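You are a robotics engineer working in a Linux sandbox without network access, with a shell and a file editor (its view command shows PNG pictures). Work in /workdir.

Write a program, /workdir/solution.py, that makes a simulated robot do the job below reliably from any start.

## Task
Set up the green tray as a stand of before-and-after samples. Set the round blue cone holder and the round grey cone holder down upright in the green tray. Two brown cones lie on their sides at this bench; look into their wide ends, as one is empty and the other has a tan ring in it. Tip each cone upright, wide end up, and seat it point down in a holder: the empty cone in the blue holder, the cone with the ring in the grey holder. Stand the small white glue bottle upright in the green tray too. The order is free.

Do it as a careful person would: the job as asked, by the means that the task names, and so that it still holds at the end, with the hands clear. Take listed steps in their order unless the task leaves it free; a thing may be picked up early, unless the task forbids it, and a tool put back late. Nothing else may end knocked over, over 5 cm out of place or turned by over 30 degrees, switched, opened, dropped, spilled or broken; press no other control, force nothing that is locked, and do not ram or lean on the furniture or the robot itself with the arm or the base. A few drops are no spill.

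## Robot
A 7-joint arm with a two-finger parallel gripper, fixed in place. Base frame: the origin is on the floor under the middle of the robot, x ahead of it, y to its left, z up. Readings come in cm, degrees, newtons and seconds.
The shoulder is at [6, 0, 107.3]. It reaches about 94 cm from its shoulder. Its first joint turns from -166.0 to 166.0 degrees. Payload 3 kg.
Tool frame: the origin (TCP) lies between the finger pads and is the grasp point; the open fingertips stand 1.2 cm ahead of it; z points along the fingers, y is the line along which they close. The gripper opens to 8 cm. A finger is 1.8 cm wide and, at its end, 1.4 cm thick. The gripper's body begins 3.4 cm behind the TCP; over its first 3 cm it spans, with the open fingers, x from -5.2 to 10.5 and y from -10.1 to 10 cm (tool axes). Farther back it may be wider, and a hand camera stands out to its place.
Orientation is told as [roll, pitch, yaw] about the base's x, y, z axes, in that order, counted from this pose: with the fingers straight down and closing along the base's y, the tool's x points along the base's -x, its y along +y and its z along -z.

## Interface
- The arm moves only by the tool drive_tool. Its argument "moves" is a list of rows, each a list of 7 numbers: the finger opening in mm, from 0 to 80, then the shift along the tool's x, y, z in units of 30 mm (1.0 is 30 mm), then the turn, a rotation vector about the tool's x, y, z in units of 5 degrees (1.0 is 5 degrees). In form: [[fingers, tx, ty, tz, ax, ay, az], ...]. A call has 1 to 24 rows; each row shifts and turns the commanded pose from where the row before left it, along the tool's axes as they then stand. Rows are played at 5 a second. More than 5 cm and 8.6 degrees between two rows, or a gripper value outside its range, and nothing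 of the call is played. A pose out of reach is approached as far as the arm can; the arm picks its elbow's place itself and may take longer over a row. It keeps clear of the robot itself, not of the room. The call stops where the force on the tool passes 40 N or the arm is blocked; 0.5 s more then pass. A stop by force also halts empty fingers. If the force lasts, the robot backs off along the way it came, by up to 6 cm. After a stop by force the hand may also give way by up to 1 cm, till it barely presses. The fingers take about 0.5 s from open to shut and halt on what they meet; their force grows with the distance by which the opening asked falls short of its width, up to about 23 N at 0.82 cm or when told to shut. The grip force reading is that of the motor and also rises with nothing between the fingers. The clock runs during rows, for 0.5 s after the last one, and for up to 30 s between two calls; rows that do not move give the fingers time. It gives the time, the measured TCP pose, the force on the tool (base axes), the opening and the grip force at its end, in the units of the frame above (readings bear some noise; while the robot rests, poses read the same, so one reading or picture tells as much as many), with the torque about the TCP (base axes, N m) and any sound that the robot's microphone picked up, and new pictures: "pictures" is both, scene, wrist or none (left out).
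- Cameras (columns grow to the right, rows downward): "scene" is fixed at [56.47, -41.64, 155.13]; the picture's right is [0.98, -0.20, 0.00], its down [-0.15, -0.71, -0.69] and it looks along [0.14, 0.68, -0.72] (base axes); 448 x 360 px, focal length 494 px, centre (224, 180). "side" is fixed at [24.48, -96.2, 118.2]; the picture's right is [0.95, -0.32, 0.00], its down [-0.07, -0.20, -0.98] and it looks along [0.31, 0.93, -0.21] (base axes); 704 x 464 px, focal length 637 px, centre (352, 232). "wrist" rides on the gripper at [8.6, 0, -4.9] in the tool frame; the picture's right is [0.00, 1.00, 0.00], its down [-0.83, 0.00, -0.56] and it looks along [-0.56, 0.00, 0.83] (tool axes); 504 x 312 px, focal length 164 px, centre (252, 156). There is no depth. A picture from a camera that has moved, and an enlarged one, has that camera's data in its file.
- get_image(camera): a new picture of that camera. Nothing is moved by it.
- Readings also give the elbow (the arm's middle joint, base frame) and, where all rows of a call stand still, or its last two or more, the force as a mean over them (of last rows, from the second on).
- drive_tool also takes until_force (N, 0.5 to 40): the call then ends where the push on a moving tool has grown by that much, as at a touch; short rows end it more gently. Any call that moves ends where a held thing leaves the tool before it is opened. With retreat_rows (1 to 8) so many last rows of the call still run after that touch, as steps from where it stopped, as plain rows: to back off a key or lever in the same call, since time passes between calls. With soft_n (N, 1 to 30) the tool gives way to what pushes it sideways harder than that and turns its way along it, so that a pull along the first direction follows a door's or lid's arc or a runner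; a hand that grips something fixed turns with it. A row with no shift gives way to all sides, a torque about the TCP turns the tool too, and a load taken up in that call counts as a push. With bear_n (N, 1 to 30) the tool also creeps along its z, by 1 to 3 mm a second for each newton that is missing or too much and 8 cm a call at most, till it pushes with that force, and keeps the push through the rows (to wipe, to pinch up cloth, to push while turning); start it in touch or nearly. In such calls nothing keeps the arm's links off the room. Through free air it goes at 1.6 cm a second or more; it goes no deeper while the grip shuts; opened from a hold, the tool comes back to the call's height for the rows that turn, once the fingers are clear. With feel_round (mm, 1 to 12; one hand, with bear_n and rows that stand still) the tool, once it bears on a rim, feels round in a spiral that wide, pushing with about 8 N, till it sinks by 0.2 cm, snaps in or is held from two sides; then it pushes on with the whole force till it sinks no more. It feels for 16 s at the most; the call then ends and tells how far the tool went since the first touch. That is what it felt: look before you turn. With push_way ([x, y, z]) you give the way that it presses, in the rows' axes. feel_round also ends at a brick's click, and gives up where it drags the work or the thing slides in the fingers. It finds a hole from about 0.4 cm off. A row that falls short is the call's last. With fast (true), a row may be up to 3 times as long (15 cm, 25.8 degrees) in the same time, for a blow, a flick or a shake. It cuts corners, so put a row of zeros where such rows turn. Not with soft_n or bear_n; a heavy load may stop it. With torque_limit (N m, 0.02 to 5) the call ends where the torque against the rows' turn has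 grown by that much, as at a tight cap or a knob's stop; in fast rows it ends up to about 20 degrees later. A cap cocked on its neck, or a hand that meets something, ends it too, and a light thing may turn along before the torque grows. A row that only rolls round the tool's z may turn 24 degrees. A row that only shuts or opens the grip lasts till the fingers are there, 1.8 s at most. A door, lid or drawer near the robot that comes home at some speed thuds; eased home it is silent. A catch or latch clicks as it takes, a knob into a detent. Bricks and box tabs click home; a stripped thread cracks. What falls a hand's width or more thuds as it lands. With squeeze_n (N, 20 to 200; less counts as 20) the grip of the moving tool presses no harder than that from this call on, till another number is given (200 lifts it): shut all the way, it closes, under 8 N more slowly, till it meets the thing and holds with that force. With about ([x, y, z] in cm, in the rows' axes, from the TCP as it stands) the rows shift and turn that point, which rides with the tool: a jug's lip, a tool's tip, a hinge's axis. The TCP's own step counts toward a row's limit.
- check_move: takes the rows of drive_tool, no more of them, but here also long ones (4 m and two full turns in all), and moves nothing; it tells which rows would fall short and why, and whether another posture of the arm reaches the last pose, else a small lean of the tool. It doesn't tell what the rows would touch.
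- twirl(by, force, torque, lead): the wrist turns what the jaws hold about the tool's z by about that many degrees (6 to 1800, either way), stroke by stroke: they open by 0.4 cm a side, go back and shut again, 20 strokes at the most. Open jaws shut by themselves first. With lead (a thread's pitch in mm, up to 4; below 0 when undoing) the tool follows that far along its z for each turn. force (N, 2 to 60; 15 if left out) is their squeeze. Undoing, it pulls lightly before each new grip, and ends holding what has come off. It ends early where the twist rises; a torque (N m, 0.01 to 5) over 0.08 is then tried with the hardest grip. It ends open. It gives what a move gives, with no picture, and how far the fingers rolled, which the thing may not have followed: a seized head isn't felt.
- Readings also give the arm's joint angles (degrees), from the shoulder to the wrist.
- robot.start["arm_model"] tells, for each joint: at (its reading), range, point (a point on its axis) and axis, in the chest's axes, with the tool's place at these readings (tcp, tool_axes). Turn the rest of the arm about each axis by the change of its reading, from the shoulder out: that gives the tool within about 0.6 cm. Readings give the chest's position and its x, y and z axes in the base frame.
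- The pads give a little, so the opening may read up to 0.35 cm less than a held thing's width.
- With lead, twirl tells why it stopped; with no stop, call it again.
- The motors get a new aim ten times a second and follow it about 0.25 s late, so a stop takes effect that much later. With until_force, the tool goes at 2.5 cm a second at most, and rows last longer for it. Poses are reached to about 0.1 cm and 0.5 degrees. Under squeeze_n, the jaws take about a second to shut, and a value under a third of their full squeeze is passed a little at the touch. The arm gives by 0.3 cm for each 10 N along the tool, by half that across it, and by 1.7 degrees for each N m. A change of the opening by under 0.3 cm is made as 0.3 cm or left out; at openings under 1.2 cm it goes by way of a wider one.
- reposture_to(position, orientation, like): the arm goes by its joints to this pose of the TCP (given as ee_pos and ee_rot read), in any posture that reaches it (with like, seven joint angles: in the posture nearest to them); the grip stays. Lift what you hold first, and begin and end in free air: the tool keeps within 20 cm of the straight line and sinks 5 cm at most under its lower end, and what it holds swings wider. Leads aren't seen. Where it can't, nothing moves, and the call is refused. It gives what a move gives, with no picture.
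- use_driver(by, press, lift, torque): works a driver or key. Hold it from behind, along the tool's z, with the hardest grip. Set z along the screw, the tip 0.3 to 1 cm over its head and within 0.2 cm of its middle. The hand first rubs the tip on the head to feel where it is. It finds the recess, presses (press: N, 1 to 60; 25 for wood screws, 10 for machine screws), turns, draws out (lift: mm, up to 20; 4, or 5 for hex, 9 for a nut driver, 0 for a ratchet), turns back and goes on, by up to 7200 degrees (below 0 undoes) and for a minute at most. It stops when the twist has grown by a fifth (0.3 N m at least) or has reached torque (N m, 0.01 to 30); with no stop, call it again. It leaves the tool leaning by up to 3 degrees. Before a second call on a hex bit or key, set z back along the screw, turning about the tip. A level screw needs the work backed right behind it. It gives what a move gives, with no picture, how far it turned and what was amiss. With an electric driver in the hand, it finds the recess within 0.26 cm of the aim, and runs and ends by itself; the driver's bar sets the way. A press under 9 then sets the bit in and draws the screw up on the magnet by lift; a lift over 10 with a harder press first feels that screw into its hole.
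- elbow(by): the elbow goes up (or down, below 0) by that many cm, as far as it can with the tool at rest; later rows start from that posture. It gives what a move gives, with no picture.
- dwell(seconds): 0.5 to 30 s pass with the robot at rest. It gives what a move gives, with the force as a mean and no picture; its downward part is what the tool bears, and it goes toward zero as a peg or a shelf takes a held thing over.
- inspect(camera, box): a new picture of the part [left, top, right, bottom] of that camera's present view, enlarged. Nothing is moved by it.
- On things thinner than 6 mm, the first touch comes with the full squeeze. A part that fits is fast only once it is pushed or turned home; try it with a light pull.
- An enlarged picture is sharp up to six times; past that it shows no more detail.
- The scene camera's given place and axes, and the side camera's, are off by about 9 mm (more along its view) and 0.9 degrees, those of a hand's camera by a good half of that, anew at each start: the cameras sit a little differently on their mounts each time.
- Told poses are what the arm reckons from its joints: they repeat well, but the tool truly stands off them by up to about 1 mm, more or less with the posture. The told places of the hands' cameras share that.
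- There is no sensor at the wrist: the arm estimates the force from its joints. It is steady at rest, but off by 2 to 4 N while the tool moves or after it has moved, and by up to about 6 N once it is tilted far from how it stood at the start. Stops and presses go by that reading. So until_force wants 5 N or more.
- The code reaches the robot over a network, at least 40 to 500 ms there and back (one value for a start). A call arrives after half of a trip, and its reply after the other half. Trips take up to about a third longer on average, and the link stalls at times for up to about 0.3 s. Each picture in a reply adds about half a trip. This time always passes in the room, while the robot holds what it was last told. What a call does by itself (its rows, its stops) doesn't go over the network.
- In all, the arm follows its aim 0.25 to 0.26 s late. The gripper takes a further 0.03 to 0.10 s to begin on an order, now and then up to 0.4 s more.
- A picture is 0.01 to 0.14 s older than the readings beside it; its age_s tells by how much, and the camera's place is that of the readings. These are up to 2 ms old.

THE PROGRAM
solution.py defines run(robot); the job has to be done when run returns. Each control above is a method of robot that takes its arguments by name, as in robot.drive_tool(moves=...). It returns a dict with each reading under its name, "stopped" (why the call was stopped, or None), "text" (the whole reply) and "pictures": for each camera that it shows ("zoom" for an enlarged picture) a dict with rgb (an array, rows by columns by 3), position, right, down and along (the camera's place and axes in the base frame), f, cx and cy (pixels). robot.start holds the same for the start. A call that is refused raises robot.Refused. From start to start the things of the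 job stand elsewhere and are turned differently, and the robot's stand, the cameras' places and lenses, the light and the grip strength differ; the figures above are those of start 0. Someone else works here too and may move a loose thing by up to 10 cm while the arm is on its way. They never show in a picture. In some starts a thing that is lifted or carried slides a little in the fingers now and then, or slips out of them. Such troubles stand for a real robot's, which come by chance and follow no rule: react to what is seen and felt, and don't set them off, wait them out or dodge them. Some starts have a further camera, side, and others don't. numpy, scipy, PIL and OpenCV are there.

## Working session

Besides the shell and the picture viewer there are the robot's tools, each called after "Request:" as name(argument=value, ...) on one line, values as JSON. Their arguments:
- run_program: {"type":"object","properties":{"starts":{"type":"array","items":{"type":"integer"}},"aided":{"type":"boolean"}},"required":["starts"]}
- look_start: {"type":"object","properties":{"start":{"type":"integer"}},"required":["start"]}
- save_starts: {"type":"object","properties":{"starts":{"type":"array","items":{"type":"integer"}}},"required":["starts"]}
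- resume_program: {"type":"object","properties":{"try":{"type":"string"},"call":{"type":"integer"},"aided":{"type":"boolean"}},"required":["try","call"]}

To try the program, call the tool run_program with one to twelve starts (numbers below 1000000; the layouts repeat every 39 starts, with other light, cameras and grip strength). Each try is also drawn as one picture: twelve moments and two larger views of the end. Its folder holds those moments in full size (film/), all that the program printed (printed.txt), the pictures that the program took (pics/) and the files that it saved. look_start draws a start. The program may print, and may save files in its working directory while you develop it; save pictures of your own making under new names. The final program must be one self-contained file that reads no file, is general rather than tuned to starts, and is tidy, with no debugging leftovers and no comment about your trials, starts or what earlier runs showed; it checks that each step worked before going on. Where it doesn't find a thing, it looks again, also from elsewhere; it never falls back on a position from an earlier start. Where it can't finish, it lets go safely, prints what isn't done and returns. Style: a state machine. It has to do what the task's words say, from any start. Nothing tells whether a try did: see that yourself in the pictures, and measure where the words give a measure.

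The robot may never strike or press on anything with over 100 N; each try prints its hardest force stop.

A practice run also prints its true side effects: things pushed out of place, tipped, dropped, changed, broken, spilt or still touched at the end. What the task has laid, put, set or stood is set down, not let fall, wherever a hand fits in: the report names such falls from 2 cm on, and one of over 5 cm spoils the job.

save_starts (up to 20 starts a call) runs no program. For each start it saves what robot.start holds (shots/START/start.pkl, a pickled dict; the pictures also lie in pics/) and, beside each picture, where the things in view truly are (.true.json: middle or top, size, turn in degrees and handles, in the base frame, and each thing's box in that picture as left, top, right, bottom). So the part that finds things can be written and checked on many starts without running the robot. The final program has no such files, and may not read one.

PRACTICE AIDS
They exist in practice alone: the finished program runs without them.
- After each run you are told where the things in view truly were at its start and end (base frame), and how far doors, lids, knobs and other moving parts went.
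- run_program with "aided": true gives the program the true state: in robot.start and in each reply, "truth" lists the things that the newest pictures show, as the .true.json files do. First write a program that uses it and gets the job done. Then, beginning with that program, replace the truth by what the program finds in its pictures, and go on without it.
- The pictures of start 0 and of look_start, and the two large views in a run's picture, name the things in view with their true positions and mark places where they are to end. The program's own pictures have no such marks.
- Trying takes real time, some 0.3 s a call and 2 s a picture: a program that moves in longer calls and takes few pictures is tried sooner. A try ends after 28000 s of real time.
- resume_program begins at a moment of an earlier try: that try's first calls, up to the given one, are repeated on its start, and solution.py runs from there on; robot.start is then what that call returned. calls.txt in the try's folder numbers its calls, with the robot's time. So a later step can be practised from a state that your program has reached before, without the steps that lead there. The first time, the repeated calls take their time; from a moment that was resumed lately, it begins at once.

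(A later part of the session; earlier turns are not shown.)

```bash
cd /workdir; cat v/p1.py; cat src/h_job.py
```

```text
from lg import *
from t2 import desc
def scene_at(r,k):
    d=RUN(r); sc=Scene(); sc.poses=dict(d['log'][k]['poses']); sc.furniture=d['furniture']
    first=next(x for x in d['log'] if x['state']=='identify')['poses']
    sc.bench=np.vstack([apply(p,SHAPES[n].corners[SHAPES[n].corners[:,2]==0])[:,:2] for n,p in first.items()])
    return sc
def first_plan(r): return next(k for k,x in enumerate(RUN(r)['log']) if x['state']=='approach')
def play(sc,show=True):
    out=[]
    for k in range(10):
        pl=Planner(sc); m=pl.next_move()
        if m is None: break
        out.append(m.name.split()[0]+'*'*(not m.final))
        if show: print('  %-11s %d cost%6.1f | %s | %s | %s'%(m.name,m.final,pl.least_cost((0,)*len(pl.names)),desc(m.origin@m.grip),desc(m.goal@m.grip),(inverse(sc.poses['green tray'])@m.goal)[:2,3]),pl.struck)
        sc.poses[m.name]=m.goal
        if all(sc.is_done(n) for n in JOBS): break
    return out,[n for n in JOBS if not sc.is_done(n)]
if __name__=='__main__':
    for r in sys.argv[1:]: print(r); print(play(scene_at(r,first_plan(r))))


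# ---------------------------------------------------------------- the state machine

State = Enum("State", "SURVEY IDENTIFY PLAN APPROACH GRASP CARRY TOW PLACE SEARCH REVIEW LEAVE")
LOOKING_HEIGHT = BENCH_Z + 32.0
LAST_LOOK = 5.0                         # how far before a grip the hand stops to look again
UNTOLD_CONES = ("first cone", "second cone")
MOST_STEPS, MOST_TRIES = 150, 8


def station(radius, bearing, spin=0.0, back=0.0):
    """A tool pose high over the bench. With no spin the camera looks away from the robot."""
    return from_polar(radius, bearing, LOOKING_HEIGHT) @ turn("z", bearing + spin) @ shift(x=-back) @ FINGERS_DOWN


class Job:
    """Each state is a method that does one step and returns the next state."""

    def __init__(self, robot):
        self.robot, self.arm, self.scene = robot, Arm(robot), Scene()
        self.eyes = Eyes(robot, self.arm, self.scene)
        self.move = None                # the move under way
        self.holding = False
        self.adjustments = 0            # made to the move under way
        self.lost = {}                  # things to look for, and where they were last
        self.tries = Counter()
        self.reviewed = False
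        self.stations, self.surveyed = [], []

    def run(self):
        state = State.SURVEY
        for _ in range(MOST_STEPS):
            try:
                state = getattr(self, state.name.lower())()
            except self.robot.Refused as refusal:
                print(f"The robot refused a call: {refusal}")
                state = State.CARRY if self.holding else State.PLAN if self.scene.poses else State.LEAVE
            if state is State.LEAVE:
                break
        self.leave()

    # ---- looking

    def go(self, goal):
        """Travel with an empty hand. A twisted arm is first set right in the free air over the tray."""
        arm, points = self.arm, self.scene.points()
        if not arm.is_twisted() and arm.travel(goal, points):
            return True
        if not arm.is_twisted() or "green tray" not in self.scene.poses:
            return False
        over_tray = self.tray_stations([0.0])[0]
        arm.travel(over_tray, points)
        arm.untwist(over_tray)
        return arm.travel(goal, points)

    def look_from(self, poses, enlarged=False):
        """Pictures from each of the poses that the arm can get to."""
        views = []
        for pose in poses:
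            if self.go(pose):
                views += self.eyes.look(enlarged)
        return views

    def look_at(self, point, direction):
        for pose in viewpoints(point, direction, self.eyes.mount, self.scene.points())[:4]:
            views = self.look_from([pose])
            if views:
                return views
        return []

    def tray_stations(self, spins):
        return [station(*polar(self.scene.middle("green tray")), spin, 3.5) for spin in spins]

    def find_tray(self):
        """Place the tray roughly, then look at it from three sides. Returns those pictures."""
        start = self.robot.start["pictures"]
        sweep_round = (self.look_from([station(52.0, bearing)]) for bearing in (0, 45, 90, -45, -90))
        for views in itertools.chain([[View(start["scene"])]], sweep_round):
            looks, tray = [], rough_tray(views) if views else None
            for spin in (90.0, 0.0, -90.0):
                if tray is not None:
                    self.scene.poses["green tray"] = tray
                    looks += self.look_from(self.tray_stations([spin]))
                    tray = rough_tray(looks) if looks else None
            if tray is not None:
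                self.scene.poses["green tray"] = tray
                return looks
        self.scene.poses.pop("green tray", None)
        return []

    def survey(self):
        """Find the tray, the camera's true place on the hand, the loose things and the furniture."""
        scene, eyes = self.scene, self.eyes
        views = self.find_tray()
        if not views:
            return State.LEAVE
        eyes.calibrate(views, (2.0, 1.2, 0.6, 0.3))
        bearing = polar(scene.middle("green tray"))[1]

        beside = {side: from_polar(*grid(np.arange(60.0, 90.0, 2.0), bearing + side * np.arange(15.0, 32.0)),
                                   BENCH_Z)[:, :3, 3] for side in (-1, 1)}
        side = max(beside, key=lambda side: mean_likeness(views, WHITE, beside[side])[0].mean())
        eyes.balance(views, beside[side])
        self.stations = [station(62.0, bearing + side * offset) for offset in (19.0, 38.0, 55.0, -19.0, -38.0)]
        views += self.look_from(self.stations[:2], enlarged=True)
        missing = ["blue holder", *UNTOLD_CONES, "grey holder", "glue bottle"]
        for _ in range(2):
            missing = [name for name in missing if not eyes.find(name, views, WHOLE_BENCH, doubt=0.12)]
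            eyes.calibrate(views, (0.5, 0.3, 0.2))
        scene.furniture = find_furniture(views, scene.things())
        for name in missing:
            self.look_for(name, eyes.hunches[name][:3])
        scene.bench = np.vstack([apply(pose, shape.corners[shape.corners[:, 2] == 0])[:, :2]
                                 for shape, pose in scene.things()])
        self.surveyed = views
        return State.IDENTIFY

    def identify(self):
        """Look into the cones' wide ends to tell the one with the ring from the empty one."""
        scene, evidence, moved = self.scene, {}, False
        for name in [name for name in UNTOLD_CONES if name in scene.poses]:
            for aside in (0.0, 40.0, -40.0):
                pose = scene.poses[name]
                mouth = apply(pose, CONE_LENGTH * UP[None])[0]
                views = self.look_at(mouth, turn("z", aside)[:3, :3] @ pose[:3, 2] + 0.5 * UP)
                sight = self.eyes.track(name, views, closely=True) if views else Sight.HIDDEN
                self.surveyed += views
                moved |= sight in (Sight.MOVED, Sight.GONE)
                if sight is Sight.GONE and not self.look_for(name, [scene.middle(name)]):
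                    break
                lightness = self.eyes.ring_evidence(name, views) if sight in (Sight.SAME, Sight.MOVED) else None
                if lightness is not None:
                    evidence[name] = lightness
                    break
        if not moved:
            self.eyes.calibrate(self.surveyed, (0.3, 0.2))
        darker_first = sorted(UNTOLD_CONES, key=lambda name: evidence.get(name, 0.0))
        for name, kind in zip(darker_first, ("empty cone", "ring cone")):
            if evidence and name in scene.poses:
                scene.poses[kind] = scene.poses.pop(name)
        return State.PLAN

    def look_for(self, name, points):
        """Look round each of some points from several sides, and then over the whole bench."""
        scene, eyes = self.scene, self.eyes
        if name == "green tray":
            views = self.look_from(self.tray_stations((0.0, -90.0)))
            tray = rough_tray(views) if views else None
            if tray is not None:
                scene.poses[name] = refine(TRAY, tray, views, scene.things(name), spans=(2.0, 1.0, 0.3)).pose
            return tray is not None
        scene.poses.pop(name, None)
        for point in points:
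            (radius, bearing), views = polar(point), []
            for spins in ((0.0, -80.0), (80.0, 160.0)):
                poses = [shift(z=-7.0) @ station(min(radius, 74.0), bearing, spin, 6.0) for spin in spins]
                views += self.look_from(poses)
                if views and eyes.find(name, views, tiles_round(point, 20.0), toppled=True):
                    return True
        views = self.look_from(self.tray_stations([0.0]))
        for stations in (self.stations[:2], self.stations[2:]):
            views += self.look_from(stations, enlarged=True)
            if views and eyes.find(name, views, WHOLE_BENCH, doubt=0.05, toppled=True):
                return True
        return False

    def check_scene(self, views, closely):
        """Compare the pictures with the scene. Notes what is lost, and tells whether anything changed."""
        changed = False
        for name in sorted(self.scene.poses, key=lambda name: (name not in closely, name not in SEATS)):
            if not (self.holding and name == self.move.name or self.scene.is_covered(name)):
                sight = self.eyes.track(name, views, name in closely)
                changed |= sight in (Sight.MOVED, Sight.GONE)
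                if sight is Sight.GONE:
                    self.lost[name] = self.scene.middle(name)
        return changed

    def search(self):
        """Look for one of the lost things. None of them is trusted to be where it was."""
        for name in set(self.lost) - {"green tray"}:
            self.scene.poses.pop(name, None)
        name = next(iter(self.lost))
        if not self.look_for(name, [self.lost.pop(name)]):
            print(f"The {name} is not to be found.")
        return State.PLAN

    # ---- moving things

    def plan(self):
        if self.lost:
            return State.SEARCH
        self.move = Planner(self.scene, [name for name in JOBS if self.tries[name] >= MOST_TRIES]).next_move()
        if self.move is None:
            return State.LEAVE if self.reviewed else State.REVIEW
        self.tries[self.move.name] += 1
        self.reviewed, self.adjustments = False, 0
        return State.APPROACH

    def approach(self):
        """Hover in front of the thing and make sure of its place."""
        pick = self.move.origin @ self.move.grip
        if not self.go(pick @ shift(z=-HOVER)):
            self.scene.failures.append(pick)
            return State.PLAN
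        return State.GRASP if self.aim() else State.PLAN

    def aim(self):
        """Look at the thing that is to be gripped and correct the move. Tells whether it still holds."""
        move = self.move
        if self.check_scene(self.eyes.look(), closely=[move.name]):
            return False
        pose, grip = self.scene.poses[move.name], move.grip
        if SHAPES[move.name] is not CONE and lean(pose) < 10:
            grip = inverse(pose) @ shift(*(pose - move.origin)[:3, 3]) @ move.origin @ move.grip
        self.move = replace(move, origin=pose, grip=grip, goal=move.goal @ move.grip @ inverse(grip))
        return True

    def grasp(self):
        """Come in along the fingers, look once more, and grip."""
        arm = self.arm
        pick = self.move.origin @ self.move.grip
        blocked = arm.move_to(pick @ shift(z=-LAST_LOOK), 2.0)
        if not blocked and not self.aim():
            arm.move_to(pick @ shift(z=-HOVER), 2.0)
            return State.PLAN
        pick = self.move.origin @ self.move.grip
        blocked = blocked or arm.move_to(pick @ shift(z=-LAST_LOOK + 0.5)) or arm.move_to(pick, until_force=14.0)
        if not blocked and arm.is_at(pick, 0.35, 3.0):
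            arm.set_fingers(0.0)
            self.holding = self.has_hold()
            if self.holding:
                arm.move_to(shift(z=LIFT) @ pick, 0.5)
                return State.CARRY
        self.scene.failures.append(pick)
        return self.let_go()

    def has_hold(self):
        """Whether the opening fits the grip. If not, the thing may still hang by a narrower part."""
        least, most = GRIP_WIDTHS[SHAPES[self.move.name]]
        return least < self.arm.opening < most

    def carry(self):
        """Check the thing in the fingers and the place for it, and bring it over that place."""
        arm, scene, name = self.arm, self.scene, self.move.name
        if not self.has_hold():
            return self.dropped() if arm.is_empty() else State.PLACE
        views = self.eyes.look()
        self.move = self.move.slid_to(self.eyes.grip_now(name, self.move.grip, views))
        scene.poses[name] = arm.pose @ inverse(self.move.grip)
        near_goal = arm.is_at(self.move.over_goal, 5.0, 40.0)
        self.check_scene(views, closely=[SEATS.get(name)] if near_goal else [])
        self.adjustments += 1
        if self.adjustments > 8:
            return State.PLACE
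        needs_target = self.move.final or self.move.pull is not None
        if needs_target and (SEATS.get(name) in self.lost or "green tray" in self.lost):
            self.move = self.move.back(scene)
        for move in set_downs(scene, self.move):
            self.move = move
            if arm.is_at(move.over_goal, 1.2, 6.0):
                arm.move_to(move.over_goal, 0.5)
                return State.PLACE if move.pull is None else State.TOW
            before = arm.pose
            arrived = arm.travel(move.over_goal, scene.points(name), SHAPES[name], inverse(move.grip))
            if arrived or not self.has_hold():
                return State.CARRY
            scene.failures.append(move.goal @ move.grip)
            if not arm.is_at(before):
                return State.CARRY
        return State.PLACE

    def tow(self):
        """Dip the cone's point into its holder, draw that nearer, and take the cone back."""
        arm, move, holder = self.arm, self.move, SEATS[self.move.name]
        hooked = move.goal @ move.grip
        if not arm.move_to(hooked, 1.0, until_force=8.0):
            arm.move_to(move.pull @ hooked, 0.5, until_force=14.0)
        self.scene.poses[holder] = shift(*(arm.pose - hooked)[:2, 3]) @ self.scene.poses[holder]
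        self.lost[holder] = self.scene.middle(holder)
        arm.move_to(shift(z=HOOK_DEPTH + 3.0) @ arm.pose, 0.5)
        self.move, self.adjustments = move.back(self.scene), 0
        return State.CARRY

    def place(self):
        """Lower the thing till it bears on what is under it, and let go."""
        arm, shape = self.arm, SHAPES[self.move.name]
        held = inverse(self.move.grip)
        rest_z = self.move.goal[2, 3]
        if not arm.is_at(self.move.over_goal, 1.5, 8.0):
            rest_z = (arm.pose @ held)[2, 3] - shape.lowest(arm.pose @ held) + BENCH_Z
        for force in (6.0, 9.0):
            height = (arm.pose @ held)[2, 3] - rest_z
            arm.move_to(shift(z=-height - 2.2) @ arm.pose, 1.0, until_force=force)
            if not self.has_hold() and arm.is_empty():
                return self.dropped()
            if (arm.pose @ held)[2, 3] - rest_z < 0.4:
                break
        pose, goal, name = arm.pose @ held, self.move.goal, self.move.name
        if difference(pose, self.move.origin)[0] < 2.0:
            self.scene.failures.append(arm.pose)
        seated = name in SEATS and self.move.final and difference(pose, goal)[0] < 2.0
        self.scene.fallen.discard(name)
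        self.scene.poses[name] = goal if seated else self.scene.at_rest(name, pose)
        return self.let_go()

    def let_go(self):
        """Open the fingers, back off and see where the thing is."""
        self.arm.set_fingers(FULL_OPENING)
        self.holding = False
        self.arm.move_to(self.arm.pose @ shift(z=-HOVER), 2.0)
        self.check_scene(self.eyes.look(), closely=[self.move.name])
        return State.PLAN

    def dropped(self):
        """The thing has left the fingers: rise clear of it and look for it."""
        arm, name = self.arm, self.move.name
        print(f"The {name} slipped out of the fingers.")
        self.lost[name] = arm.pose[:3, 3]
        self.scene.fallen.add(name)
        self.holding = False
        arm.move_to(shift(z=max(BENCH_Z + 18.0 - arm.pose[2, 3], 2.0)) @ arm.pose)
        arm.set_fingers(FULL_OPENING)
        self.scene.poses.pop(name)
        return State.PLAN

    # ---- ending

    def review(self):
        """Look over the tray from two sides to see that all stands as it should, and search
        once more for whatever is missing."""
        scene = self.scene
        self.reviewed = True
        scene.fallen.clear()
        views = self.look_from(self.tray_stations((0.0, -90.0)))
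        if views:
            self.check_scene(views, closely=list(scene.poses))
        self.lost.update({name: scene.middle("green tray") for name in JOBS if name not in scene.poses})
        return State.PLAN

    def leave(self):
        if self.holding:
            self.place()
        if self.arm.pose[2, 3] < BENCH_Z + 20.0:
            self.arm.move_to(shift(z=BENCH_Z + 22.0 - self.arm.pose[2, 3]) @ self.arm.pose)
        undone = [name for name in JOBS if "green tray" not in self.scene.poses or not self.scene.is_done(name)]
        print("Not in place: " + ", ".join(undone) if undone else "The stand of samples is set up.")


def run(robot):
    Job(robot).run()
```

```bash
cd /workdir; cat src/d_reach.py src/e_plan.py
```

```text
# ---------------------------------------------------------------- reach and clearance

SHOULDER = np.array([6.0, 0.0, 107.3])
UPPER_ARM, FOREARM, FOREARM_KINK = 32.66, 39.28, np.radians(12.1)
WRIST_BEHIND, WRIST_ASIDE = 20.7, 8.8           # the wrist's place from the TCP and the tool's axis
ROLLS = np.linspace(-203.0, 113.0, 56)          # readings of the last joint that are tried
ARM_BALLS = np.array([[0, -0.5], [0, 4], [0, 8], [9, 7], [18, 4], [27, 0]])  # up the forearm, leftward
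ARM_RADIUS = 5.3


def polar(points):
    """Distance and bearing from the shoulder, seen from above."""
    away = points - SHOULDER
    return np.hypot(away[..., 0], away[..., 1]), heading(away)


def from_polar(radius, bearing, z):
    return shift(SHOULDER[0] + radius * np.cos(np.radians(bearing)),
                 SHOULDER[1] + radius * np.sin(np.radians(bearing)), z)


def excess(value, start, width):
    """A cost that is nil up to start and has grown to one a width later."""
    return (np.maximum(value - start, 0.0) / width) ** 2


class Postures:
    """The easiest arm posture for each tool pose. Its strain is infinite out of reach."""

    def __init__(self, tools):
        x, y, z, tcp = (tools[:, None, :3, k].astype(np.float32) for k in range(4))
        roll = np.radians(ROLLS, dtype=np.float32)[:, None]
        outward = np.sin(roll) * y - np.cos(roll) * x
        hinge = np.cross(outward, z)
        wrist = tcp - WRIST_BEHIND * z - WRIST_ASIDE * outward - SHOULDER.astype(np.float32)
        span = np.sqrt(dot(wrist, wrist))
        along = wrist / span[..., None]
        left = unit(np.cross(UP.astype(np.float32), along))
        up = np.cross(along, left)
        cosine = (span ** 2 + FOREARM ** 2 - UPPER_ARM ** 2) / (2 * span * FOREARM)
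        bend = np.arccos(np.clip(cosine, -1, 1)) + FOREARM_KINK

        # The elbow swings out of the upright plane till the forearm is square to the wrist's hinge.
        a, b = dot(up, hinge), dot(left, hinge)
        ratio = dot(along, hinge) / np.tan(bend) / np.maximum(np.hypot(a, b), 1e-6)
        middle = np.arctan2(b, a)
        swing = middle - np.sign(middle) * np.arccos(np.clip(ratio, -1, 1))
        cos, sin = np.cos(swing)[..., None], np.sin(swing)[..., None]
        up, left = cos * up + sin * left, cos * left - sin * up
        forearm = np.cos(bend)[..., None] * along - np.sin(bend)[..., None] * up
        spin = np.degrees(np.arccos(np.clip(dot(left, hinge), -1, 1)))
        flex = np.degrees(np.arctan2(dot(np.cross(forearm, z), hinge), dot(forearm, z)))
        swing = np.abs(np.degrees(swing))

        strain = ((swing / 20) ** 2 + (spin / 80) ** 2 + excess(-flex, 12, 12) + excess(span, 70.0, 1.5)
                  + excess(np.abs(ROLLS + 45), 0, 300) + excess(np.abs(ROLLS + 45), 140, 18))
        strain[(span > UPPER_ARM + FOREARM - 0.1) | (np.abs(ratio) > 1) | (swing > 70)
               | (spin > 155) | (flex < -32)] = np.inf
        row, best = np.arange(len(tools))[:, None], strain.argmin(1)[:, None]
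        self.strain, self.roll = strain.min(1), ROLLS[best[:, 0]]

        # The arm picks its own posture, so the balls cover those near the easiest as well.
        near = np.clip(best + np.array([-12, -6, 0, 6, 12]), 0, len(ROLLS) - 1)
        near = np.where(np.isfinite(strain[row, near]), near, best)
        wrist, forearm, hinge = (vectors[row, near][:, :, None] for vectors in (wrist, forearm, hinge))
        balls = SHOULDER + wrist - ARM_BALLS[:, :1] * forearm + ARM_BALLS[:, 1:] * hinge
        self.balls = balls.reshape(len(tools), near.shape[1] * len(ARM_BALLS), 3)


def flips(rolls):
    """How often the easiest posture jumps along a series of poses."""
    return np.sum(np.abs(np.diff(rolls, axis=0)) > 50.0, axis=0)


def arm_gaps(balls, points):
    """The least distance from the wrist and the forearm to the points and to the bench."""
    distances = KDTree(points).query(balls, distance_upper_bound=ARM_RADIUS + HORIZON)[0]
    return np.minimum(np.minimum(distances, balls[..., 2] - BENCH_Z).min(-1) - ARM_RADIUS, HORIZON)


def crowding(gaps, least=0.5, ample=2.5):
    """The cost of passing close to something."""
    return np.where(gaps < least, np.inf, 4.0 * excess(-gaps, -ample, ample - least))


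class Stances:
    """Tool poses that the hand comes in to along its fingers, and what they cost."""

    def __init__(self, tools, floor, fixed, cost=0.0):
        self.tools, flat = tools, tools.reshape(-1, 4, 4)
        cost = (cost + crowding(HAND.lowest(tools) - floor, 0.25, 1.0)).ravel()
        index = np.flatnonzero(np.isfinite(cost))
        postures = Postures(flat[index])
        reached = postures.strain < 6.0
        cost[index] += np.where(reached, postures.strain + excess(postures.strain, 2.0, 1.2), np.inf)
        self.index, self.balls = index[reached], postures.balls[reached]
        self.roll = np.zeros(tools.shape[:-2])
        self.roll.flat[index] = postures.roll

        # The hand has to come in and to rise from there without the wrist flipping over.
        backed = Postures(flat[self.index] @ shift(z=-HOVER))
        raised = Postures(shift(z=7.0) @ flat[self.index])
        rolls = np.array([backed.roll, postures.roll[reached], raised.roll])
        cost[self.index] += 0.3 * (backed.strain + np.minimum(raised.strain, 8.0)) + 3.0 * flips(rolls)
        self.cost = cost.reshape(tools.shape[:-2]) + self.crowding(fixed)
        usable = np.isfinite(self.cost.ravel()[self.index])
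        self.index, self.balls = self.index[usable], self.balls[usable]

    def crowding(self, points):
        """What each pose costs more if there are such points to keep clear of."""
        cost = np.zeros(self.tools.shape[:-2], np.float32)
        if len(self.index) and len(points):
            gaps = HAND_ON_ITS_WAY_IN.gaps(self.tools.reshape(-1, 4, 4)[self.index], points)
            cost.flat[self.index] = crowding(np.minimum(gaps, arm_gaps(self.balls, points)))
        return cost


# ---------------------------------------------------------------- routes

def swing_and_twist(pose):
    """A pose's lean (a rotation vector in its own axes) and then its turn about the vertical."""
    swing = unit(np.cross(pose[2, :3], UP)) * lean(pose)
    return swing, heading((pose @ twist(-swing))[:3, 0])


def straight(a, b, step=3.0):
    """Tool poses on the short way from a to b, without a."""
    distance, angle = difference(a, b)
    if distance + angle < 1e-6:
        return np.empty((0, 4, 4))
    share = np.linspace(0.0, 1.0, int(max(distance / step, angle / 6.0)) + 2)[1:, None]
    rotvec = Rotation.from_matrix(a[:3, :3].T @ b[:3, :3]).as_rotvec(degrees=True)
    return shift(*(share * (b - a)[:3, 3]).T) @ a @ twist(share * rotvec)


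def sweep(a, b, frame, roll_change):
    """Tool poses from a to b round the shoulder, such that a frame in the hand leans evenly."""
    ends = []
    for pose in (a @ frame, b @ frame):
        swing, spin = swing_and_twist(pose)
        ends.append(np.array([*polar(pose[:3, 3]), pose[2, 3], spin, *swing]))
    change = ends[1] - ends[0]
    change[3] = wrap(change[3], change[1] - roll_change)
    count = max(np.linalg.norm([change[0], np.radians(change[1]) * ends[0][0], change[2]]) / 2.5,
                np.linalg.norm(change[3:]) / 6.0)
    values = ends[0] + np.linspace(0.0, 1.0, int(count) + 2)[1:, None] * change
    return from_polar(*values.T[:3]) @ turn("z", values[:, 3]) @ twist(values[:, 4:]) @ inverse(frame)


def passing_cost(gaps, least=0.5):
    """The cost of the gaps of each part along a route. A part may only be in a tight spot while it
    leaves the start or enters the goal, and not tighter than it is there."""
    def leaving(gaps):
        return np.logical_and.accumulate((gaps < least) & (gaps > gaps[:, :1] - 0.3), axis=1)

    excused = leaving(gaps) | leaving(gaps[:, ::-1])[:, ::-1]
    return crowding(np.where(excused, least, gaps).min(0), least).sum()


def routes(start, roll, goal, points, load=None, held=FINGERS_DOWN):
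    """Ways from one tool pose to another, the best first: up, round the shoulder and down.

    A load is a shape at the pose `held` in the hand; it is carried as low as is safe, and
    never by a way on which the wrist would have to flip over.
    """
    def raised(tool, height, reach):
        place = (tool @ held)[:3, 3]
        radius, bearing = polar(place)
        there = from_polar(min(radius, reach), bearing, max(place[2], BENCH_Z + height))
        return shift(z=there[2, 3] - place[2]) @ tool, shift(*(there[:3, 3] - place)) @ tool

    roll_change = Postures(goal[None]).roll[0] - roll
    found = {}
    heights = (1.0, 3.5, 7.0, 9.5, 13.5, 18.0) if load else (12.0, 17.0, 22.0, 28.0)
    for height, reach in itertools.product(heights, (100.0, 74.0, 64.0)):
        (up, drawn_in), (above, near) = raised(start, height, reach), raised(goal, height, reach)
        way = np.vstack([start[None], straight(start, up), straight(up, drawn_in),
                         sweep(drawn_in, near, held, roll_change), straight(near, above), straight(above, goal)])
        key, postures = way.round(2).tobytes(), Postures(way)
        jumps = flips(postures.roll[np.isfinite(postures.strain)])
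        if key in found or np.isinf(postures.strain[2:]).any() or (load and jumps):
            continue
        gaps = [HAND.gaps(way, points), HAND.lowest(way) - BENCH_Z + 1.0, arm_gaps(postures.balls, points)]
        if load:
            gaps += [load.gaps(way @ held, points) + 0.3, 5.0 * (load.lowest(way @ held) - BENCH_Z) + 1.0]
        cost = passing_cost(np.array(gaps)) + np.minimum(postures.strain, 8.0).mean()
        if np.isfinite(cost):
            found[key] = (cost + 2.0 * jumps + 0.02 * len(way) + 0.1 * height, way[1:])
    return [way for _, way in sorted(found.values(), key=lambda entry: entry[0])]


def viewpoints(target, direction, mount, points, distance=14.0):
    """Tool poses whose camera looks at a target from about a direction, the best first."""
    bearing, tilt, spin = grid(np.arange(0.0, 360.0, 30.0), [0.0, 15.0, 30.0], np.arange(0.0, 360.0, 30.0))
    tools = (shift(*target) @ turn("z", bearing) @ turn("y", -tilt) @ FINGERS_DOWN @ turn("z", spin)
             @ shift(2.0, 0.0, -distance))[(tilt > 0) | (bearing == 0)]
    off = np.degrees(np.arccos(np.clip(unit((tools @ mount)[:, :3, 3] - target) @ unit(direction), -1, 1)))
    cost = Stances(tools, BENCH_Z + 4.0, points, (off / 20) ** 2 + (180.0 - lean(tools)) / 40).cost
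    return tools[np.argsort(cost)[:np.isfinite(cost).sum()]]


# ---------------------------------------------------------------- grips

@dataclass
class Grips:
    """Tool poses in a thing's frame, by kind and by copy. The copies of one kind differ by a
    turn about the thing's axis that makes no difference to where it is set down."""
    poses: np.ndarray
    turns: np.ndarray       # of the copies
    cost: np.ndarray
    firm: np.ndarray        # good enough for more than a short, low shift


def clear_grips(shape, poses, cost, firm, copy_turns):
    poses = turn("z", copy_turns) @ poses[:, None]
    way_in = [HAND_BODY.gaps(poses.reshape(-1, 4, 4) @ shift(z=-back), shape.points) for back in (0, 2, 4)]
    cost = cost[:, None] + 0.3 * crowding(np.min(way_in, 0), 0.25, 1.0).reshape(poses.shape[:2])
    usable = np.isfinite(cost).any(1)
    return Grips(poses[usable], copy_turns, cost[usable], firm[usable])


def side_grips(shape, flats, stances, turns, copy_turns):
    """Grips square across a thing's axis, best on its flats. A stance is the tool's tilt from that
    axis, the TCP's height, and how far the TCP stays short of the axis."""
    stance, bearing, flip = grid(np.arange(len(stances)), turns, [0.0, 180.0])
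    tilt, height, short = np.array(stances)[stance].T
    poses = (turn("z", bearing) @ shift(-short, 0.0, height) @ turn("y", -tilt)
             @ FINGERS_DOWN @ turn("z", flip))
    shallow = np.maximum(short - PAD_MIDDLE, 0.0)
    cost = 0.01 * tilt + 5.0 * shallow + excess(height, 5.0, 2.0)
    grips = clear_grips(shape, poses, cost, shallow < 0.2, copy_turns)
    askew = np.radians(heading(grips.poses[..., :3, 1]) - 90.0)
    grips.cost += 0.8 * np.sin(askew * flats / 2) ** 2
    return grips


def rim_grips():
    """Grips on two opposite flats of a cone, with the pads astride the rim of its mouth."""
    tilt, flip = grid([24.0, 32.0, 40.0, 48.0, 55.0, 62.0, 71.0], [0.0, 180.0])
    poses = (shift(-1.05, 0.0, CONE_LENGTH - 0.1) @ turn("y", -tilt) @ FINGERS_DOWN
             @ turn("z", flip) @ shift(z=-PAD_MIDDLE))
    return clear_grips(CONE, poses, ((tilt - 40.0) / 25.0) ** 2, tilt > 0, np.arange(6) * 60.0)


GRIP_WIDTHS = {HOLDER: (4.0, 6.6), CONE: (5.6, 7.6), BOTTLE: (0.8, 3.9)}     # openings that mean a hold


@cache
def grips_for(shape):
    if shape is CONE:
        return rim_grips()
    if shape is HOLDER:
        stances = [(0, 3.7, 0.0), (12, 3.7, 0.05), (24, 3.9, 0.1), (34, 4.1, 0.2), (44, 4.3, 0.3),
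                   (55, 4.0, 0.3), (75, 3.5, 0.3), (95, 3.3, 0.3)]
        stances += itertools.product((34, 42, 50), (4.9,), (0.5, 0.8, 1.05))
        return side_grips(HOLDER, 6, stances, np.arange(4) * 15.0, np.arange(6) * 60.0)
    stances = [*itertools.product((32, 40, 48, 56), (3.6, 4.3), (0.2,)),
               (63, 4.4, 0.47), (72, 4.6, 0.47), (80, 7.2, 0.45),           # for a bottle that lies
               *itertools.product((36, 44, 52), (4.6,), (0.5, 0.8)),        # for one at the end of reach
               *itertools.product((26, 38, 50), (7.5,), (0.2, 0.6))]        # on its cap
    return side_grips(BOTTLE, 2, stances, [0.0], np.arange(24) * 15.0)


# ---------------------------------------------------------------- the job

SHAPES = {"green tray": TRAY, "grey holder": HOLDER, "blue holder": HOLDER, "glue bottle": BOTTLE,
          "ring cone": CONE, "empty cone": CONE, "first cone": CONE, "second cone": CONE}
COLOURS = {"green tray": GREEN, "grey holder": GREY, "blue holder": BLUE, "glue bottle": WHITE,
           **{name: BROWN for name, shape in SHAPES.items() if shape is CONE}}
SEATS = {"ring cone": "grey holder", "empty cone": "blue holder"}
JOBS = ("grey holder", "ring cone", "blue holder", "empty cone", "glue bottle")
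SPOTS = box([-5.6, 0.0, 5.6], [-8.2, 0.0, 8.2], [TRAY_FLOOR])
LIFT = 1.0
REGRIP_COST, UNDONE_COST = 4.0, 100.0
EASY_REACH = 86.0                       # from the shoulder, seen from above
HOOK_DEPTH = 1.8                        # of a cone's point in the holder that it tows


class Scene:
    """Where the things of the job are, and the points of the furniture round them."""

    def __init__(self):
        self.poses = {}
        self.furniture = np.empty((0, 3))
        self.bench = np.empty((0, 2))       # points known to lie on the bench
        self.failures = []                  # tool poses that did not work out
        self.fallen = set()                 # things that have slipped and not been set down since

    def doubt(self, tools):
        """What tool poses cost more for being like those that failed."""
        cost = np.zeros(tools.shape[:-2])
        for failed in self.failures:
            local = inverse(failed) @ tools
            cost += 4.0 * ((np.linalg.norm(local[..., :3, 3], axis=-1) < 2.0)
                           & (np.trace(local, axis1=-2, axis2=-1) > 3.85))
        return cost

    def things(self, *without):
        return [(SHAPES[name], pose) for name, pose in self.poses.items() if name not in without]

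    def middle(self, name):
        return SHAPES[name].middle_at(self.poses[name])

    def points(self, *without):
        return np.vstack([self.furniture] + [apply(pose, shape.points) for shape, pose in self.things(*without)])

    def in_tray(self, points):
        local = apply(inverse(self.poses["green tray"]), points)
        return np.all(np.abs(local[..., :2]) < TRAY_INNER + 0.5, -1)

    def floor(self, points):
        return BENCH_Z + TRAY_FLOOR * self.in_tray(points)

    def spots(self, origin):
        """Places in the tray for an upright thing, each turned to face the shoulder. They lie away
        from its origin, so that a thing that has fallen into the tray isn't left where it fell."""
        points = apply(self.poses["green tray"], SPOTS)
        points = points[np.linalg.norm(points - origin[:3, 3], axis=1) > 6.0]
        return shift(*points.T) @ turn("z", polar(points)[1])

    def free_places(self, name, pose):
        """Some poses on free bench for a thing to rest as it does at a pose, and their costs."""
        shape = SHAPES[name]
        middle, edges = shape.middle_at(pose), ConvexHull(self.bench).equations
        spots = middle + box(*[np.arange(-30.0, 30.1, 3.0)] * 2, [0.0])
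        inside = -(spots[:, :2] @ edges[:, :2].T + edges[:, 2]).max(1)
        spots = spots[(inside > 0.5 * shape.radius) & ~self.in_tray(spots)]
        turns = [0.0] if lean(pose) < 10 else np.arange(-150.0, 181.0, 30.0)
        spot, angle = grid(np.arange(len(spots)), turns)
        places = (shift(*spots[spot].T) @ turn("z", angle) @ shift(*-middle)
                  @ shift(z=BENCH_Z - shape.lowest(pose)) @ pose)
        cost = (crowding(shape.gaps(places, self.points(name)), 1.5, 3.0)
                + excess(polar(spots[spot])[0], 76.0, 5.0) + 0.08 * np.linalg.norm(spots[spot] - middle, axis=1))
        order = np.argsort(cost)[:min(14 * len(turns), np.isfinite(cost).sum())]
        return places[order], cost[order]

    def headroom(self, name, pose):
        """How high a thing at a pose is over the bench or the tray's floor."""
        return SHAPES[name].lowest(pose) - self.floor(pose[None, :3, 3])[0]

    def at_rest(self, name, pose):
        """Where a thing comes to rest on the bench or the tray's floor if it is let go at a pose."""
        if SHAPES[name] is CONE:
            pose = shift(*CONE.middle_at(pose)) @ resting(CONE, 90.0 - CONE_SLOPE, heading(pose[:3, 2]) + 90.0)
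        elif lean(pose) < 20:
            pose = pose @ twist(-swing_and_twist(pose)[0])
        return shift(z=-self.headroom(name, pose)) @ pose

    def is_covered(self, name):
        """Whether this is a holder with its cone in it."""
        return any(holder == name and self.is_done(cone) for cone, holder in SEATS.items())

    def is_done(self, name):
        pose = self.poses.get(name)
        if pose is None or name in self.fallen:
            return False
        if name not in SEATS:
            foot = pose[None, :3, 3]
            return bool(self.in_tray(foot)[0] and lean(pose) < 4 and foot[0, 2] < self.floor(foot)[0] + 0.5)
        if not self.is_done(SEATS[name]):
            return False
        point = (inverse(self.poses[SEATS[name]]) @ pose)[:3, 3]
        return bool(np.hypot(*point[:2]) < 1.0 and point[2] < CONE_SEAT + 0.8 and lean(pose) < 7)


@dataclass
class Move:
    """Take a thing from its origin with a grip (the tool in its frame) and set it down at a goal."""
    name: str
    origin: np.ndarray
    grip: np.ndarray
    goal: np.ndarray
    final: bool                 # the goal is in the tray, not a place to grip the thing anew
    pull: np.ndarray = None     # for a cone that is to hook its holder at the goal and tow it this way

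    @property
    def over_goal(self):
        """The tool's pose before it lowers the thing; an upright cone has to clear its holder."""
        over_holder = self.name in SEATS and (self.final or self.pull is not None)
        return shift(z=HOLDER_HEIGHT + 1.0 if over_holder else 1.5) @ self.goal @ self.grip

    def slid_to(self, grip):
        """The move after the thing has slid in the fingers. The tool's pose at the origin stays."""
        return replace(self, origin=self.origin @ self.grip @ inverse(grip), grip=grip)

    def back(self, scene):
        """The move that puts the thing back where it was."""
        rise = max(-scene.headroom(self.name, self.origin), 0.0)
        return Move(self.name, self.origin, self.grip, shift(z=rise) @ self.origin, False)


class Options:
    """The ways to pick one thing up and to set it down at any of some targets."""

    def __init__(self, scene, name, targets, fixed, final=True):
        self.scene, self.name, self.targets, self.grips = scene, name, targets, grips_for(SHAPES[name])
        self.final, pose = final, scene.poses[name]
        tools = pose @ self.grips.poses
        self.picks = Stances(tools, scene.floor(pose[None, :3, 3]), fixed, self.grips.cost + scene.doubt(tools))
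        tools = targets[:, None, None] @ self.grips.poses
        cost = np.where(self.grips.firm | (not final), 0.0, np.inf)[:, None] + scene.doubt(tools)
        self.places = Stances(tools, scene.floor(targets[:, :3, 3])[:, None, None], fixed, cost)

    def crowding(self, other, pose):
        """What the picks and the places cost more with another thing at that pose."""
        points = apply(pose, SHAPES[other].points)
        places = self.places.crowding(points)
        if other != SEATS.get(self.name):
            places += crowding(SHAPES[self.name].gaps(self.targets, points), 0.8, 3.0)[:, None, None]
        return self.picks.crowding(points), places

    def best_move(self, picks, places):
        """The cheapest pair of a pick and a place that has a route between them."""
        rolling = np.abs(self.picks.roll[:, :, None] - self.places.roll[:, :, None])
        cost = picks[:, :, None] + places[:, :, None] + 0.008 * rolling
        points = self.scene.points(self.name)
        for _ in range(6):
            target, kind, pick, place = np.unravel_index(cost.argmin(), cost.shape)
            if np.isinf(cost[target, kind, pick, place]):
                break
            grip = self.grips.poses[kind, pick]
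            goal = self.places.tools[target, kind, place] @ inverse(grip)
            move = Move(self.name, self.scene.poses[self.name], grip, goal, self.final)
            if routes(shift(z=LIFT) @ self.picks.tools[kind, pick], self.picks.roll[kind, pick],
                      move.over_goal, points, SHAPES[self.name], inverse(grip)):
                return move
            cost += 1.0 * ((np.abs(self.picks.roll - self.picks.roll[kind, pick]) < 45)[:, :, None]
                           & (np.abs(self.places.roll - self.places.roll[target, kind, place]) < 45)[:, :, None])
            cost[target, kind, pick, place] = np.inf
        return None


class Planner:
    """Finds the order, the spots in the tray and the grips that leave the most room throughout."""

    def __init__(self, scene, given_up=()):
        self.scene = scene
        self.names = [name for name in JOBS if name in scene.poses]
        self.open = [name for name in self.names if not scene.is_done(name)
                     and all(n in scene.poses and n not in given_up for n in (name, SEATS.get(name, name)))]
        fixed = scene.points(*self.open)

        # A thing's place 0 is where it is; a cone's place n + 1 is the seat in its holder's place n.
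        self.places, self.options = {}, {}
        for name in self.names:
            targets = np.empty((0, 4, 4))
            if name in self.open:
                targets = (self.places[SEATS[name]] @ shift(z=CONE_SEAT) if name in SEATS
                           else scene.spots(scene.poses[name]))
                self.options[name] = Options(scene, name, targets, fixed)
            self.places[name] = np.vstack([scene.poses[name][None], targets])
        self.struck = set()     # things with their targets, or with None for a shift, that have no route
        self.crowding, self.least_cost = cache(self.crowding), cache(self.least_cost)

    def crowding(self, name, other, place):
        return self.options[name].crowding(other, self.places[other][place])

    def costs(self, name, state):
        """The costs of picks and places, with each thing at the place that the state gives."""
        picks, places = self.options[name].picks.cost, self.options[name].places.cost
        for other, place in zip(self.names, state):
            if other != name:
                more = self.crowding(name, other, place)
                picks, places = picks + more[0], places + more[1]
        return picks, places

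    def steps(self, state):
        """Each possible next step: the cost to the job's end, the thing, its target, and if it goes direct."""
        at = dict(zip(self.names, state))
        waiting = [name for name in self.open if at[name] == 0]
        for name in waiting:
            if SEATS.get(name) in waiting:
                continue
            picks, places = self.costs(name, state)
            direct = (picks.min(1) + places.min(2)).min(1)
            regripped = picks.min() + REGRIP_COST + places.min((1, 2))
            for target in [at[SEATS[name]]] if name in SEATS else range(len(direct)):
                if np.isfinite(regripped[target]):
                    rest = self.least_cost(tuple({**at, name: target + 1}.values()))
                    if (name, target) not in self.struck:
                        yield direct[target] + rest, name, target, True
                    if (name, None) not in self.struck:
                        yield regripped[target] + rest, name, target, False

    def least_cost(self, state):
        waiting = sum(name in self.open and place == 0 for name, place in zip(self.names, state))
        return min([UNDONE_COST * waiting] + [step[0] for step in self.steps(state)])

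    def next_move(self):
        """The first move of the cheapest plan. A step with no route is struck out, and the plan is made anew."""
        state = (0,) * len(self.names)
        for cone, holder in SEATS.items():
            if cone in self.open and holder in self.open and np.isinf(self.options[holder].picks.cost.min()):
                move = self.tow_move(cone, holder, self.costs(cone, state)[0])
                if move:
                    return move
        for _ in range(20):
            cost, name, target, direct = min(self.steps(state), default=(np.inf, None, None, None))
            if np.isinf(cost):
                break
            picks, places = self.costs(name, state)
            if direct:
                only = np.where(np.arange(len(places)) == target, 0.0, np.inf)[:, None, None]
                move = self.options[name].best_move(picks, places + only)
            else:
                move = self.shift_move(name, places[target].min(1))
            if move:
                return move
            self.struck.add((name, target if direct else None))
            self.least_cost.cache_clear()
        return None

    def shift_move(self, name, onward):
        """Lay a cone or stand another thing on free bench, where it can be gripped well for the way on."""
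        pose = self.scene.poses[name]
        if name not in SEATS and lean(pose) > 10:
            pose = shift(*pose[:3, 3])
        targets, cost = self.scene.free_places(name, pose)
        if not len(targets):
            return None
        options = Options(self.scene, name, targets, self.scene.points(name), final=False)
        places = options.places.cost
        cost = cost + ((places + options.grips.cost).min(2) + onward).min(1)
        return options.best_move(options.picks.cost, places + cost[:, None, None])

    def tow_move(self, cone, holder, picks):
        """Hook a holder that is out of reach with the point of its cone, to draw it nearer."""
        pose = self.scene.poses[holder]
        radius, bearing = polar(pose[:3, 3])
        if radius < EASY_REACH + 2.0 or lean(pose) > 10.0:
            return None
        slant, spin = grid([0.0, 7.0, 14.0, 21.0, 28.0], [-20.0, 0.0, 20.0])
        hooks = (from_polar(radius, bearing, BENCH_Z + HOLDER_HEIGHT - HOOK_DEPTH)
                 @ turn("z", bearing) @ turn("y", -slant) @ turn("z", spin))
        options = Options(self.scene, cone, hooks, self.scene.points(cone), final=False)
        move = options.best_move(picks, options.places.cost + (slant[:, None, None] / 10.0) ** 2)
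        for aside in (0.0, 2.0, -2.0, 4.0, -4.0) if move else ():
            way = straight(np.eye(4), from_polar(EASY_REACH, bearing + aside, pose[2, 3]) @ shift(*-pose[:3, 3]))
            if (HOLDER.gaps(way @ pose, self.scene.points(holder)).min() > 1.0
                    and HAND.gaps(way @ move.goal @ move.grip, self.scene.points(cone, holder)).min() > 1.0):
                return replace(move, pull=way[-1])
        return None


def set_downs(scene, move):
    """Ways to set down a thing that is in the hand: as planned if that still fits, else at
    another good place, else back where it was, else on free bench."""
    name, back = move.name, move.back(scene)

    def best_of(moves, cost):
        goals = np.array([other.goal for other in moves])
        gaps = SHAPES[name].gaps(goals, scene.points(name, SEATS.get(name)))
        cost = cost + crowding(gaps, 0.4, 2.0) + scene.doubt(goals @ move.grip)
        cost = Stances(goals @ move.grip, scene.floor(goals[:, :3, 3]), scene.points(name), cost).cost
        return [moves[k] for k in np.argsort(cost)[:6] if np.isfinite(cost[k])]

    places = move.goal[None]
    if move.final and name in SEATS:
        places = scene.poses[SEATS[name]][None] @ shift(z=CONE_SEAT) if scene.is_done(SEATS[name]) else []
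    elif move.final:
        places = scene.spots(move.origin)
    elif move.pull is not None:
        places = shift(*(scene.poses[SEATS[name]] - move.goal)[:2, 3]) @ places
    turns = grips_for(SHAPES[name]).turns if move.final else [0.0]
    moves = [replace(move, goal=goal) for place in places for goal in place @ turn("z", turns)]
    cost = [np.dot(difference(other.goal, move.goal), [0.4, 0.03]) for other in moves]
    yield from best_of(moves + [back], np.array(cost + [20.0]))

    places, cost = scene.free_places(name, back.goal)
    if len(places):
        yield from best_of([replace(back, goal=place) for place in places], cost)
```

```bash
cd /workdir; diff -u /tmp/src_026/d_reach.py src/d_reach.py; diff -u /tmp/src_026/e_plan.py src/e_plan.py; cat v/lg.py; ls runs | grep -E '^0(19|21|22|25|31)_' | tr '\n' ' '
```

```text
--- /tmp/src_026/d_reach.py	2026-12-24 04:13:10.406250608 +0000
+++ src/d_reach.py	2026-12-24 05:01:37.136939277 +0000
@@ -75,9 +75,9 @@
 
 
 def arm_gaps(balls, points):
-    """The least distance from the wrist and the forearm to the points."""
+    """The least distance from the wrist and the forearm to the points and to the bench."""
     distances = KDTree(points).query(balls, distance_upper_bound=ARM_RADIUS + HORIZON)[0]
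-    return np.minimum(distances.min(-1) - ARM_RADIUS, HORIZON)
+    return np.minimum(np.minimum(distances, balls[..., 2] - BENCH_Z).min(-1) - ARM_RADIUS, HORIZON)
 
 
 def crowding(gaps, least=0.5, ample=2.5):
--- /tmp/src_026/e_plan.py	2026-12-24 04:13:10.406270552 +0000
+++ src/e_plan.py	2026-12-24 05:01:37.137343264 +0000
@@ -29,7 +29,7 @@
              @ FINGERS_DOWN @ turn("z", flip))
     shallow = np.maximum(short - PAD_MIDDLE, 0.0)
     cost = 0.01 * tilt + 5.0 * shallow + excess(height, 5.0, 2.0)
-    grips = clear_grips(shape, poses, cost, shallow < 0.1, copy_turns)
+    grips = clear_grips(shape, poses, cost, shallow < 0.2, copy_turns)
     askew = np.radians(heading(grips.poses[..., :3, 1]) - 90.0)
     grips.cost += 0.8 * np.sin(askew * flats / 2) ** 2
     return grips
@@ -55,9 +55,10 @@
                    (55, 4.0, 0.3), (75, 3.5, 0.3), (95, 3.3, 0.3)]
         stances += itertools.product((34, 42, 50), (4.9,), (0.5, 0.8, 1.05))
         return side_grips(HOLDER, 6, stances, np.arange(4) * 15.0, np.arange(6) * 60.0)
-    stances = [*itertools.product((32, 40, 48, 56), (3.6, 4.3), (0.2,)), (68, 4.2, 0.2), (90, 3.0, 0.35),
-               *itertools.product((36, 44, 52), (4.6,), (0.5, 0.8)),
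-               *itertools.product((26, 38, 50), (7.5,), (0.2, 0.6))]        # the last ones take the cap
+    stances = [*itertools.product((32, 40, 48, 56), (3.6, 4.3), (0.2,)),
+               (63, 4.4, 0.47), (72, 4.6, 0.47), (80, 7.2, 0.45),           # for a bottle that lies
+               *itertools.product((36, 44, 52), (4.6,), (0.5, 0.8)),        # for one at the end of reach
+               *itertools.product((26, 38, 50), (7.5,), (0.2, 0.6))]        # on its cap
     return side_grips(BOTTLE, 2, stances, [0.0], np.arange(24) * 15.0)
 
 
@@ -111,9 +112,11 @@
     def floor(self, points):
         return BENCH_Z + TRAY_FLOOR * self.in_tray(points)
 
-    def spots(self):
-        """Places for upright things in the tray, each turned to face the shoulder."""
+    def spots(self, origin):
+        """Places in the tray for an upright thing, each turned to face the shoulder. They lie away
+        from its origin, so that a thing that has fallen into the tray isn't left where it fell."""
         points = apply(self.poses["green tray"], SPOTS)
+        points = points[np.linalg.norm(points - origin[:3, 3], axis=1) > 6.0]
         return shift(*points.T) @ turn("z", polar(points)[1])
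 
     def free_places(self, name, pose):
@@ -243,7 +246,8 @@
         for name in self.names:
             targets = np.empty((0, 4, 4))
             if name in self.open:
-                targets = self.places[SEATS[name]] @ shift(z=CONE_SEAT) if name in SEATS else scene.spots()
+                targets = (self.places[SEATS[name]] @ shift(z=CONE_SEAT) if name in SEATS
+                           else scene.spots(scene.poses[name]))
                 self.options[name] = Options(scene, name, targets, fixed)
             self.places[name] = np.vstack([scene.poses[name][None], targets])
         self.struck = set()     # things with their targets, or with None for a shift, that have no route
@@ -308,8 +312,11 @@
         return None
 
     def shift_move(self, name, onward):
-        """Set a thing down on free bench, where it can be gripped well for the way on."""
-        targets, cost = self.scene.free_places(name, self.scene.poses[name])
+        """Lay a cone or stand another thing on free bench, where it can be gripped well for the way on."""
+        pose = self.scene.poses[name]
+        if name not in SEATS and lean(pose) > 10:
+            pose = shift(*pose[:3, 3])
+        targets, cost = self.scene.free_places(name, pose)
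         if not len(targets):
             return None
         options = Options(self.scene, name, targets, self.scene.points(name), final=False)
@@ -352,7 +359,7 @@
     if move.final and name in SEATS:
         places = scene.poses[SEATS[name]][None] @ shift(z=CONE_SEAT) if scene.is_done(SEATS[name]) else []
     elif move.final:
-        places = scene.spots()
+        places = scene.spots(move.origin)
     elif move.pull is not None:
         places = shift(*(scene.poses[SEATS[name]] - move.goal)[:2, 3]) @ places
     turns = grips_for(SHAPES[name]).turns if move.final else [0.0]
import sys; sys.path.insert(0,'/workdir')
from data import *
from functools import lru_cache
@lru_cache(4)
def RUN(r):
    d=L('/workdir/runs/%s_start%s/data.pkl'%tuple(r.split(':')))
    d['mount']=inverse(Arm(type('R',(),dict(start=d['start']))).pose)@View(d['start']['pictures']['wrist']).told
    return d
def VIEW(r,k):
    d=RUN(r); e=d['log'][k]; v=View(e['pic'],d['mount'],e['opening']); v.camera=v.told@small_motion(e['error'] if e['state']!='survey' else d['log'][7]['error']); return v
def TRUE(r,k): return {NAMES[n]:p for n,(sh,p) in true_poses([t for t in RUN(r)['log'][k]['truth'] if t.get('centre',t.get('top',[0,0,0]))[2]>74]).items()}
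def edges_im(v,shape,pose,others=(),k=3,half=70,span=0.25):
    e=Edges(v,shape,pose,span,others); im=cv2.resize(v.rgb[:,:,::-1],None,fx=k,fy=k,interpolation=cv2.INTER_CUBIC)
    im=(255*(im/255.)**0.7).astype(np.uint8)
    P=v.project(apply(pose,e.points)); m=dot(P-e.pixels,e.normals) if len(P) else []
    for p,c,mm in zip(P,e.clear,m): cv2.circle(im,tuple(np.round((p+0.5)*k-0.5).astype(int)),2,(0,255,0) if c and abs(mm)<max(1,0.1*e.scale) else (0,0,255) if c else (255,0,0),-1)
    c=(v.project(apply(pose,shape.middle[None])[0])*k).astype(int); h=half*k
    im=cv2.copyMakeBorder(im,h,h,h,h,0); c=np.clip(c,0,v.size*k)
    return im[c[1]:c[1]+2*h,c[0]:c[0]+2*h]
def fk(m,q):
    T=np.eye(4); pts=[]
    for a,p,ax,x in zip(m['at'],m['point'],m['axis'],q):
        p=np.array(p)+[0,0,107.3]; pts.append(apply(T,p[None])[0]); T=T@shift(*p)@twist(np.array(ax)*(x-a))@shift(*-p)
    E=shift(*(np.array(m['tcp'])+[0,0,107.3])); E[:3,:3]=np.array(m['tool_axes']).T
    return T@E,np.array(pts)
019_start0 019_start1 019_start10 019_start27 019_start34 019_start35 019_start36 019_start38 019_start6 019_start9 021_start119 021_start120 021_start122 021_start125 021_start128 021_start129 021_start130 021_start131 021_start132 021_start134 021_start135 021_start154 022_start130 022_start202 022_start203 022_start207 022_start210 022_start211 022_start213 022_start218 022_start219 022_start221 022_start224 022_start225 025_start47 025_start54 025_start77 031_start119 031_start315 031_start322 
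```

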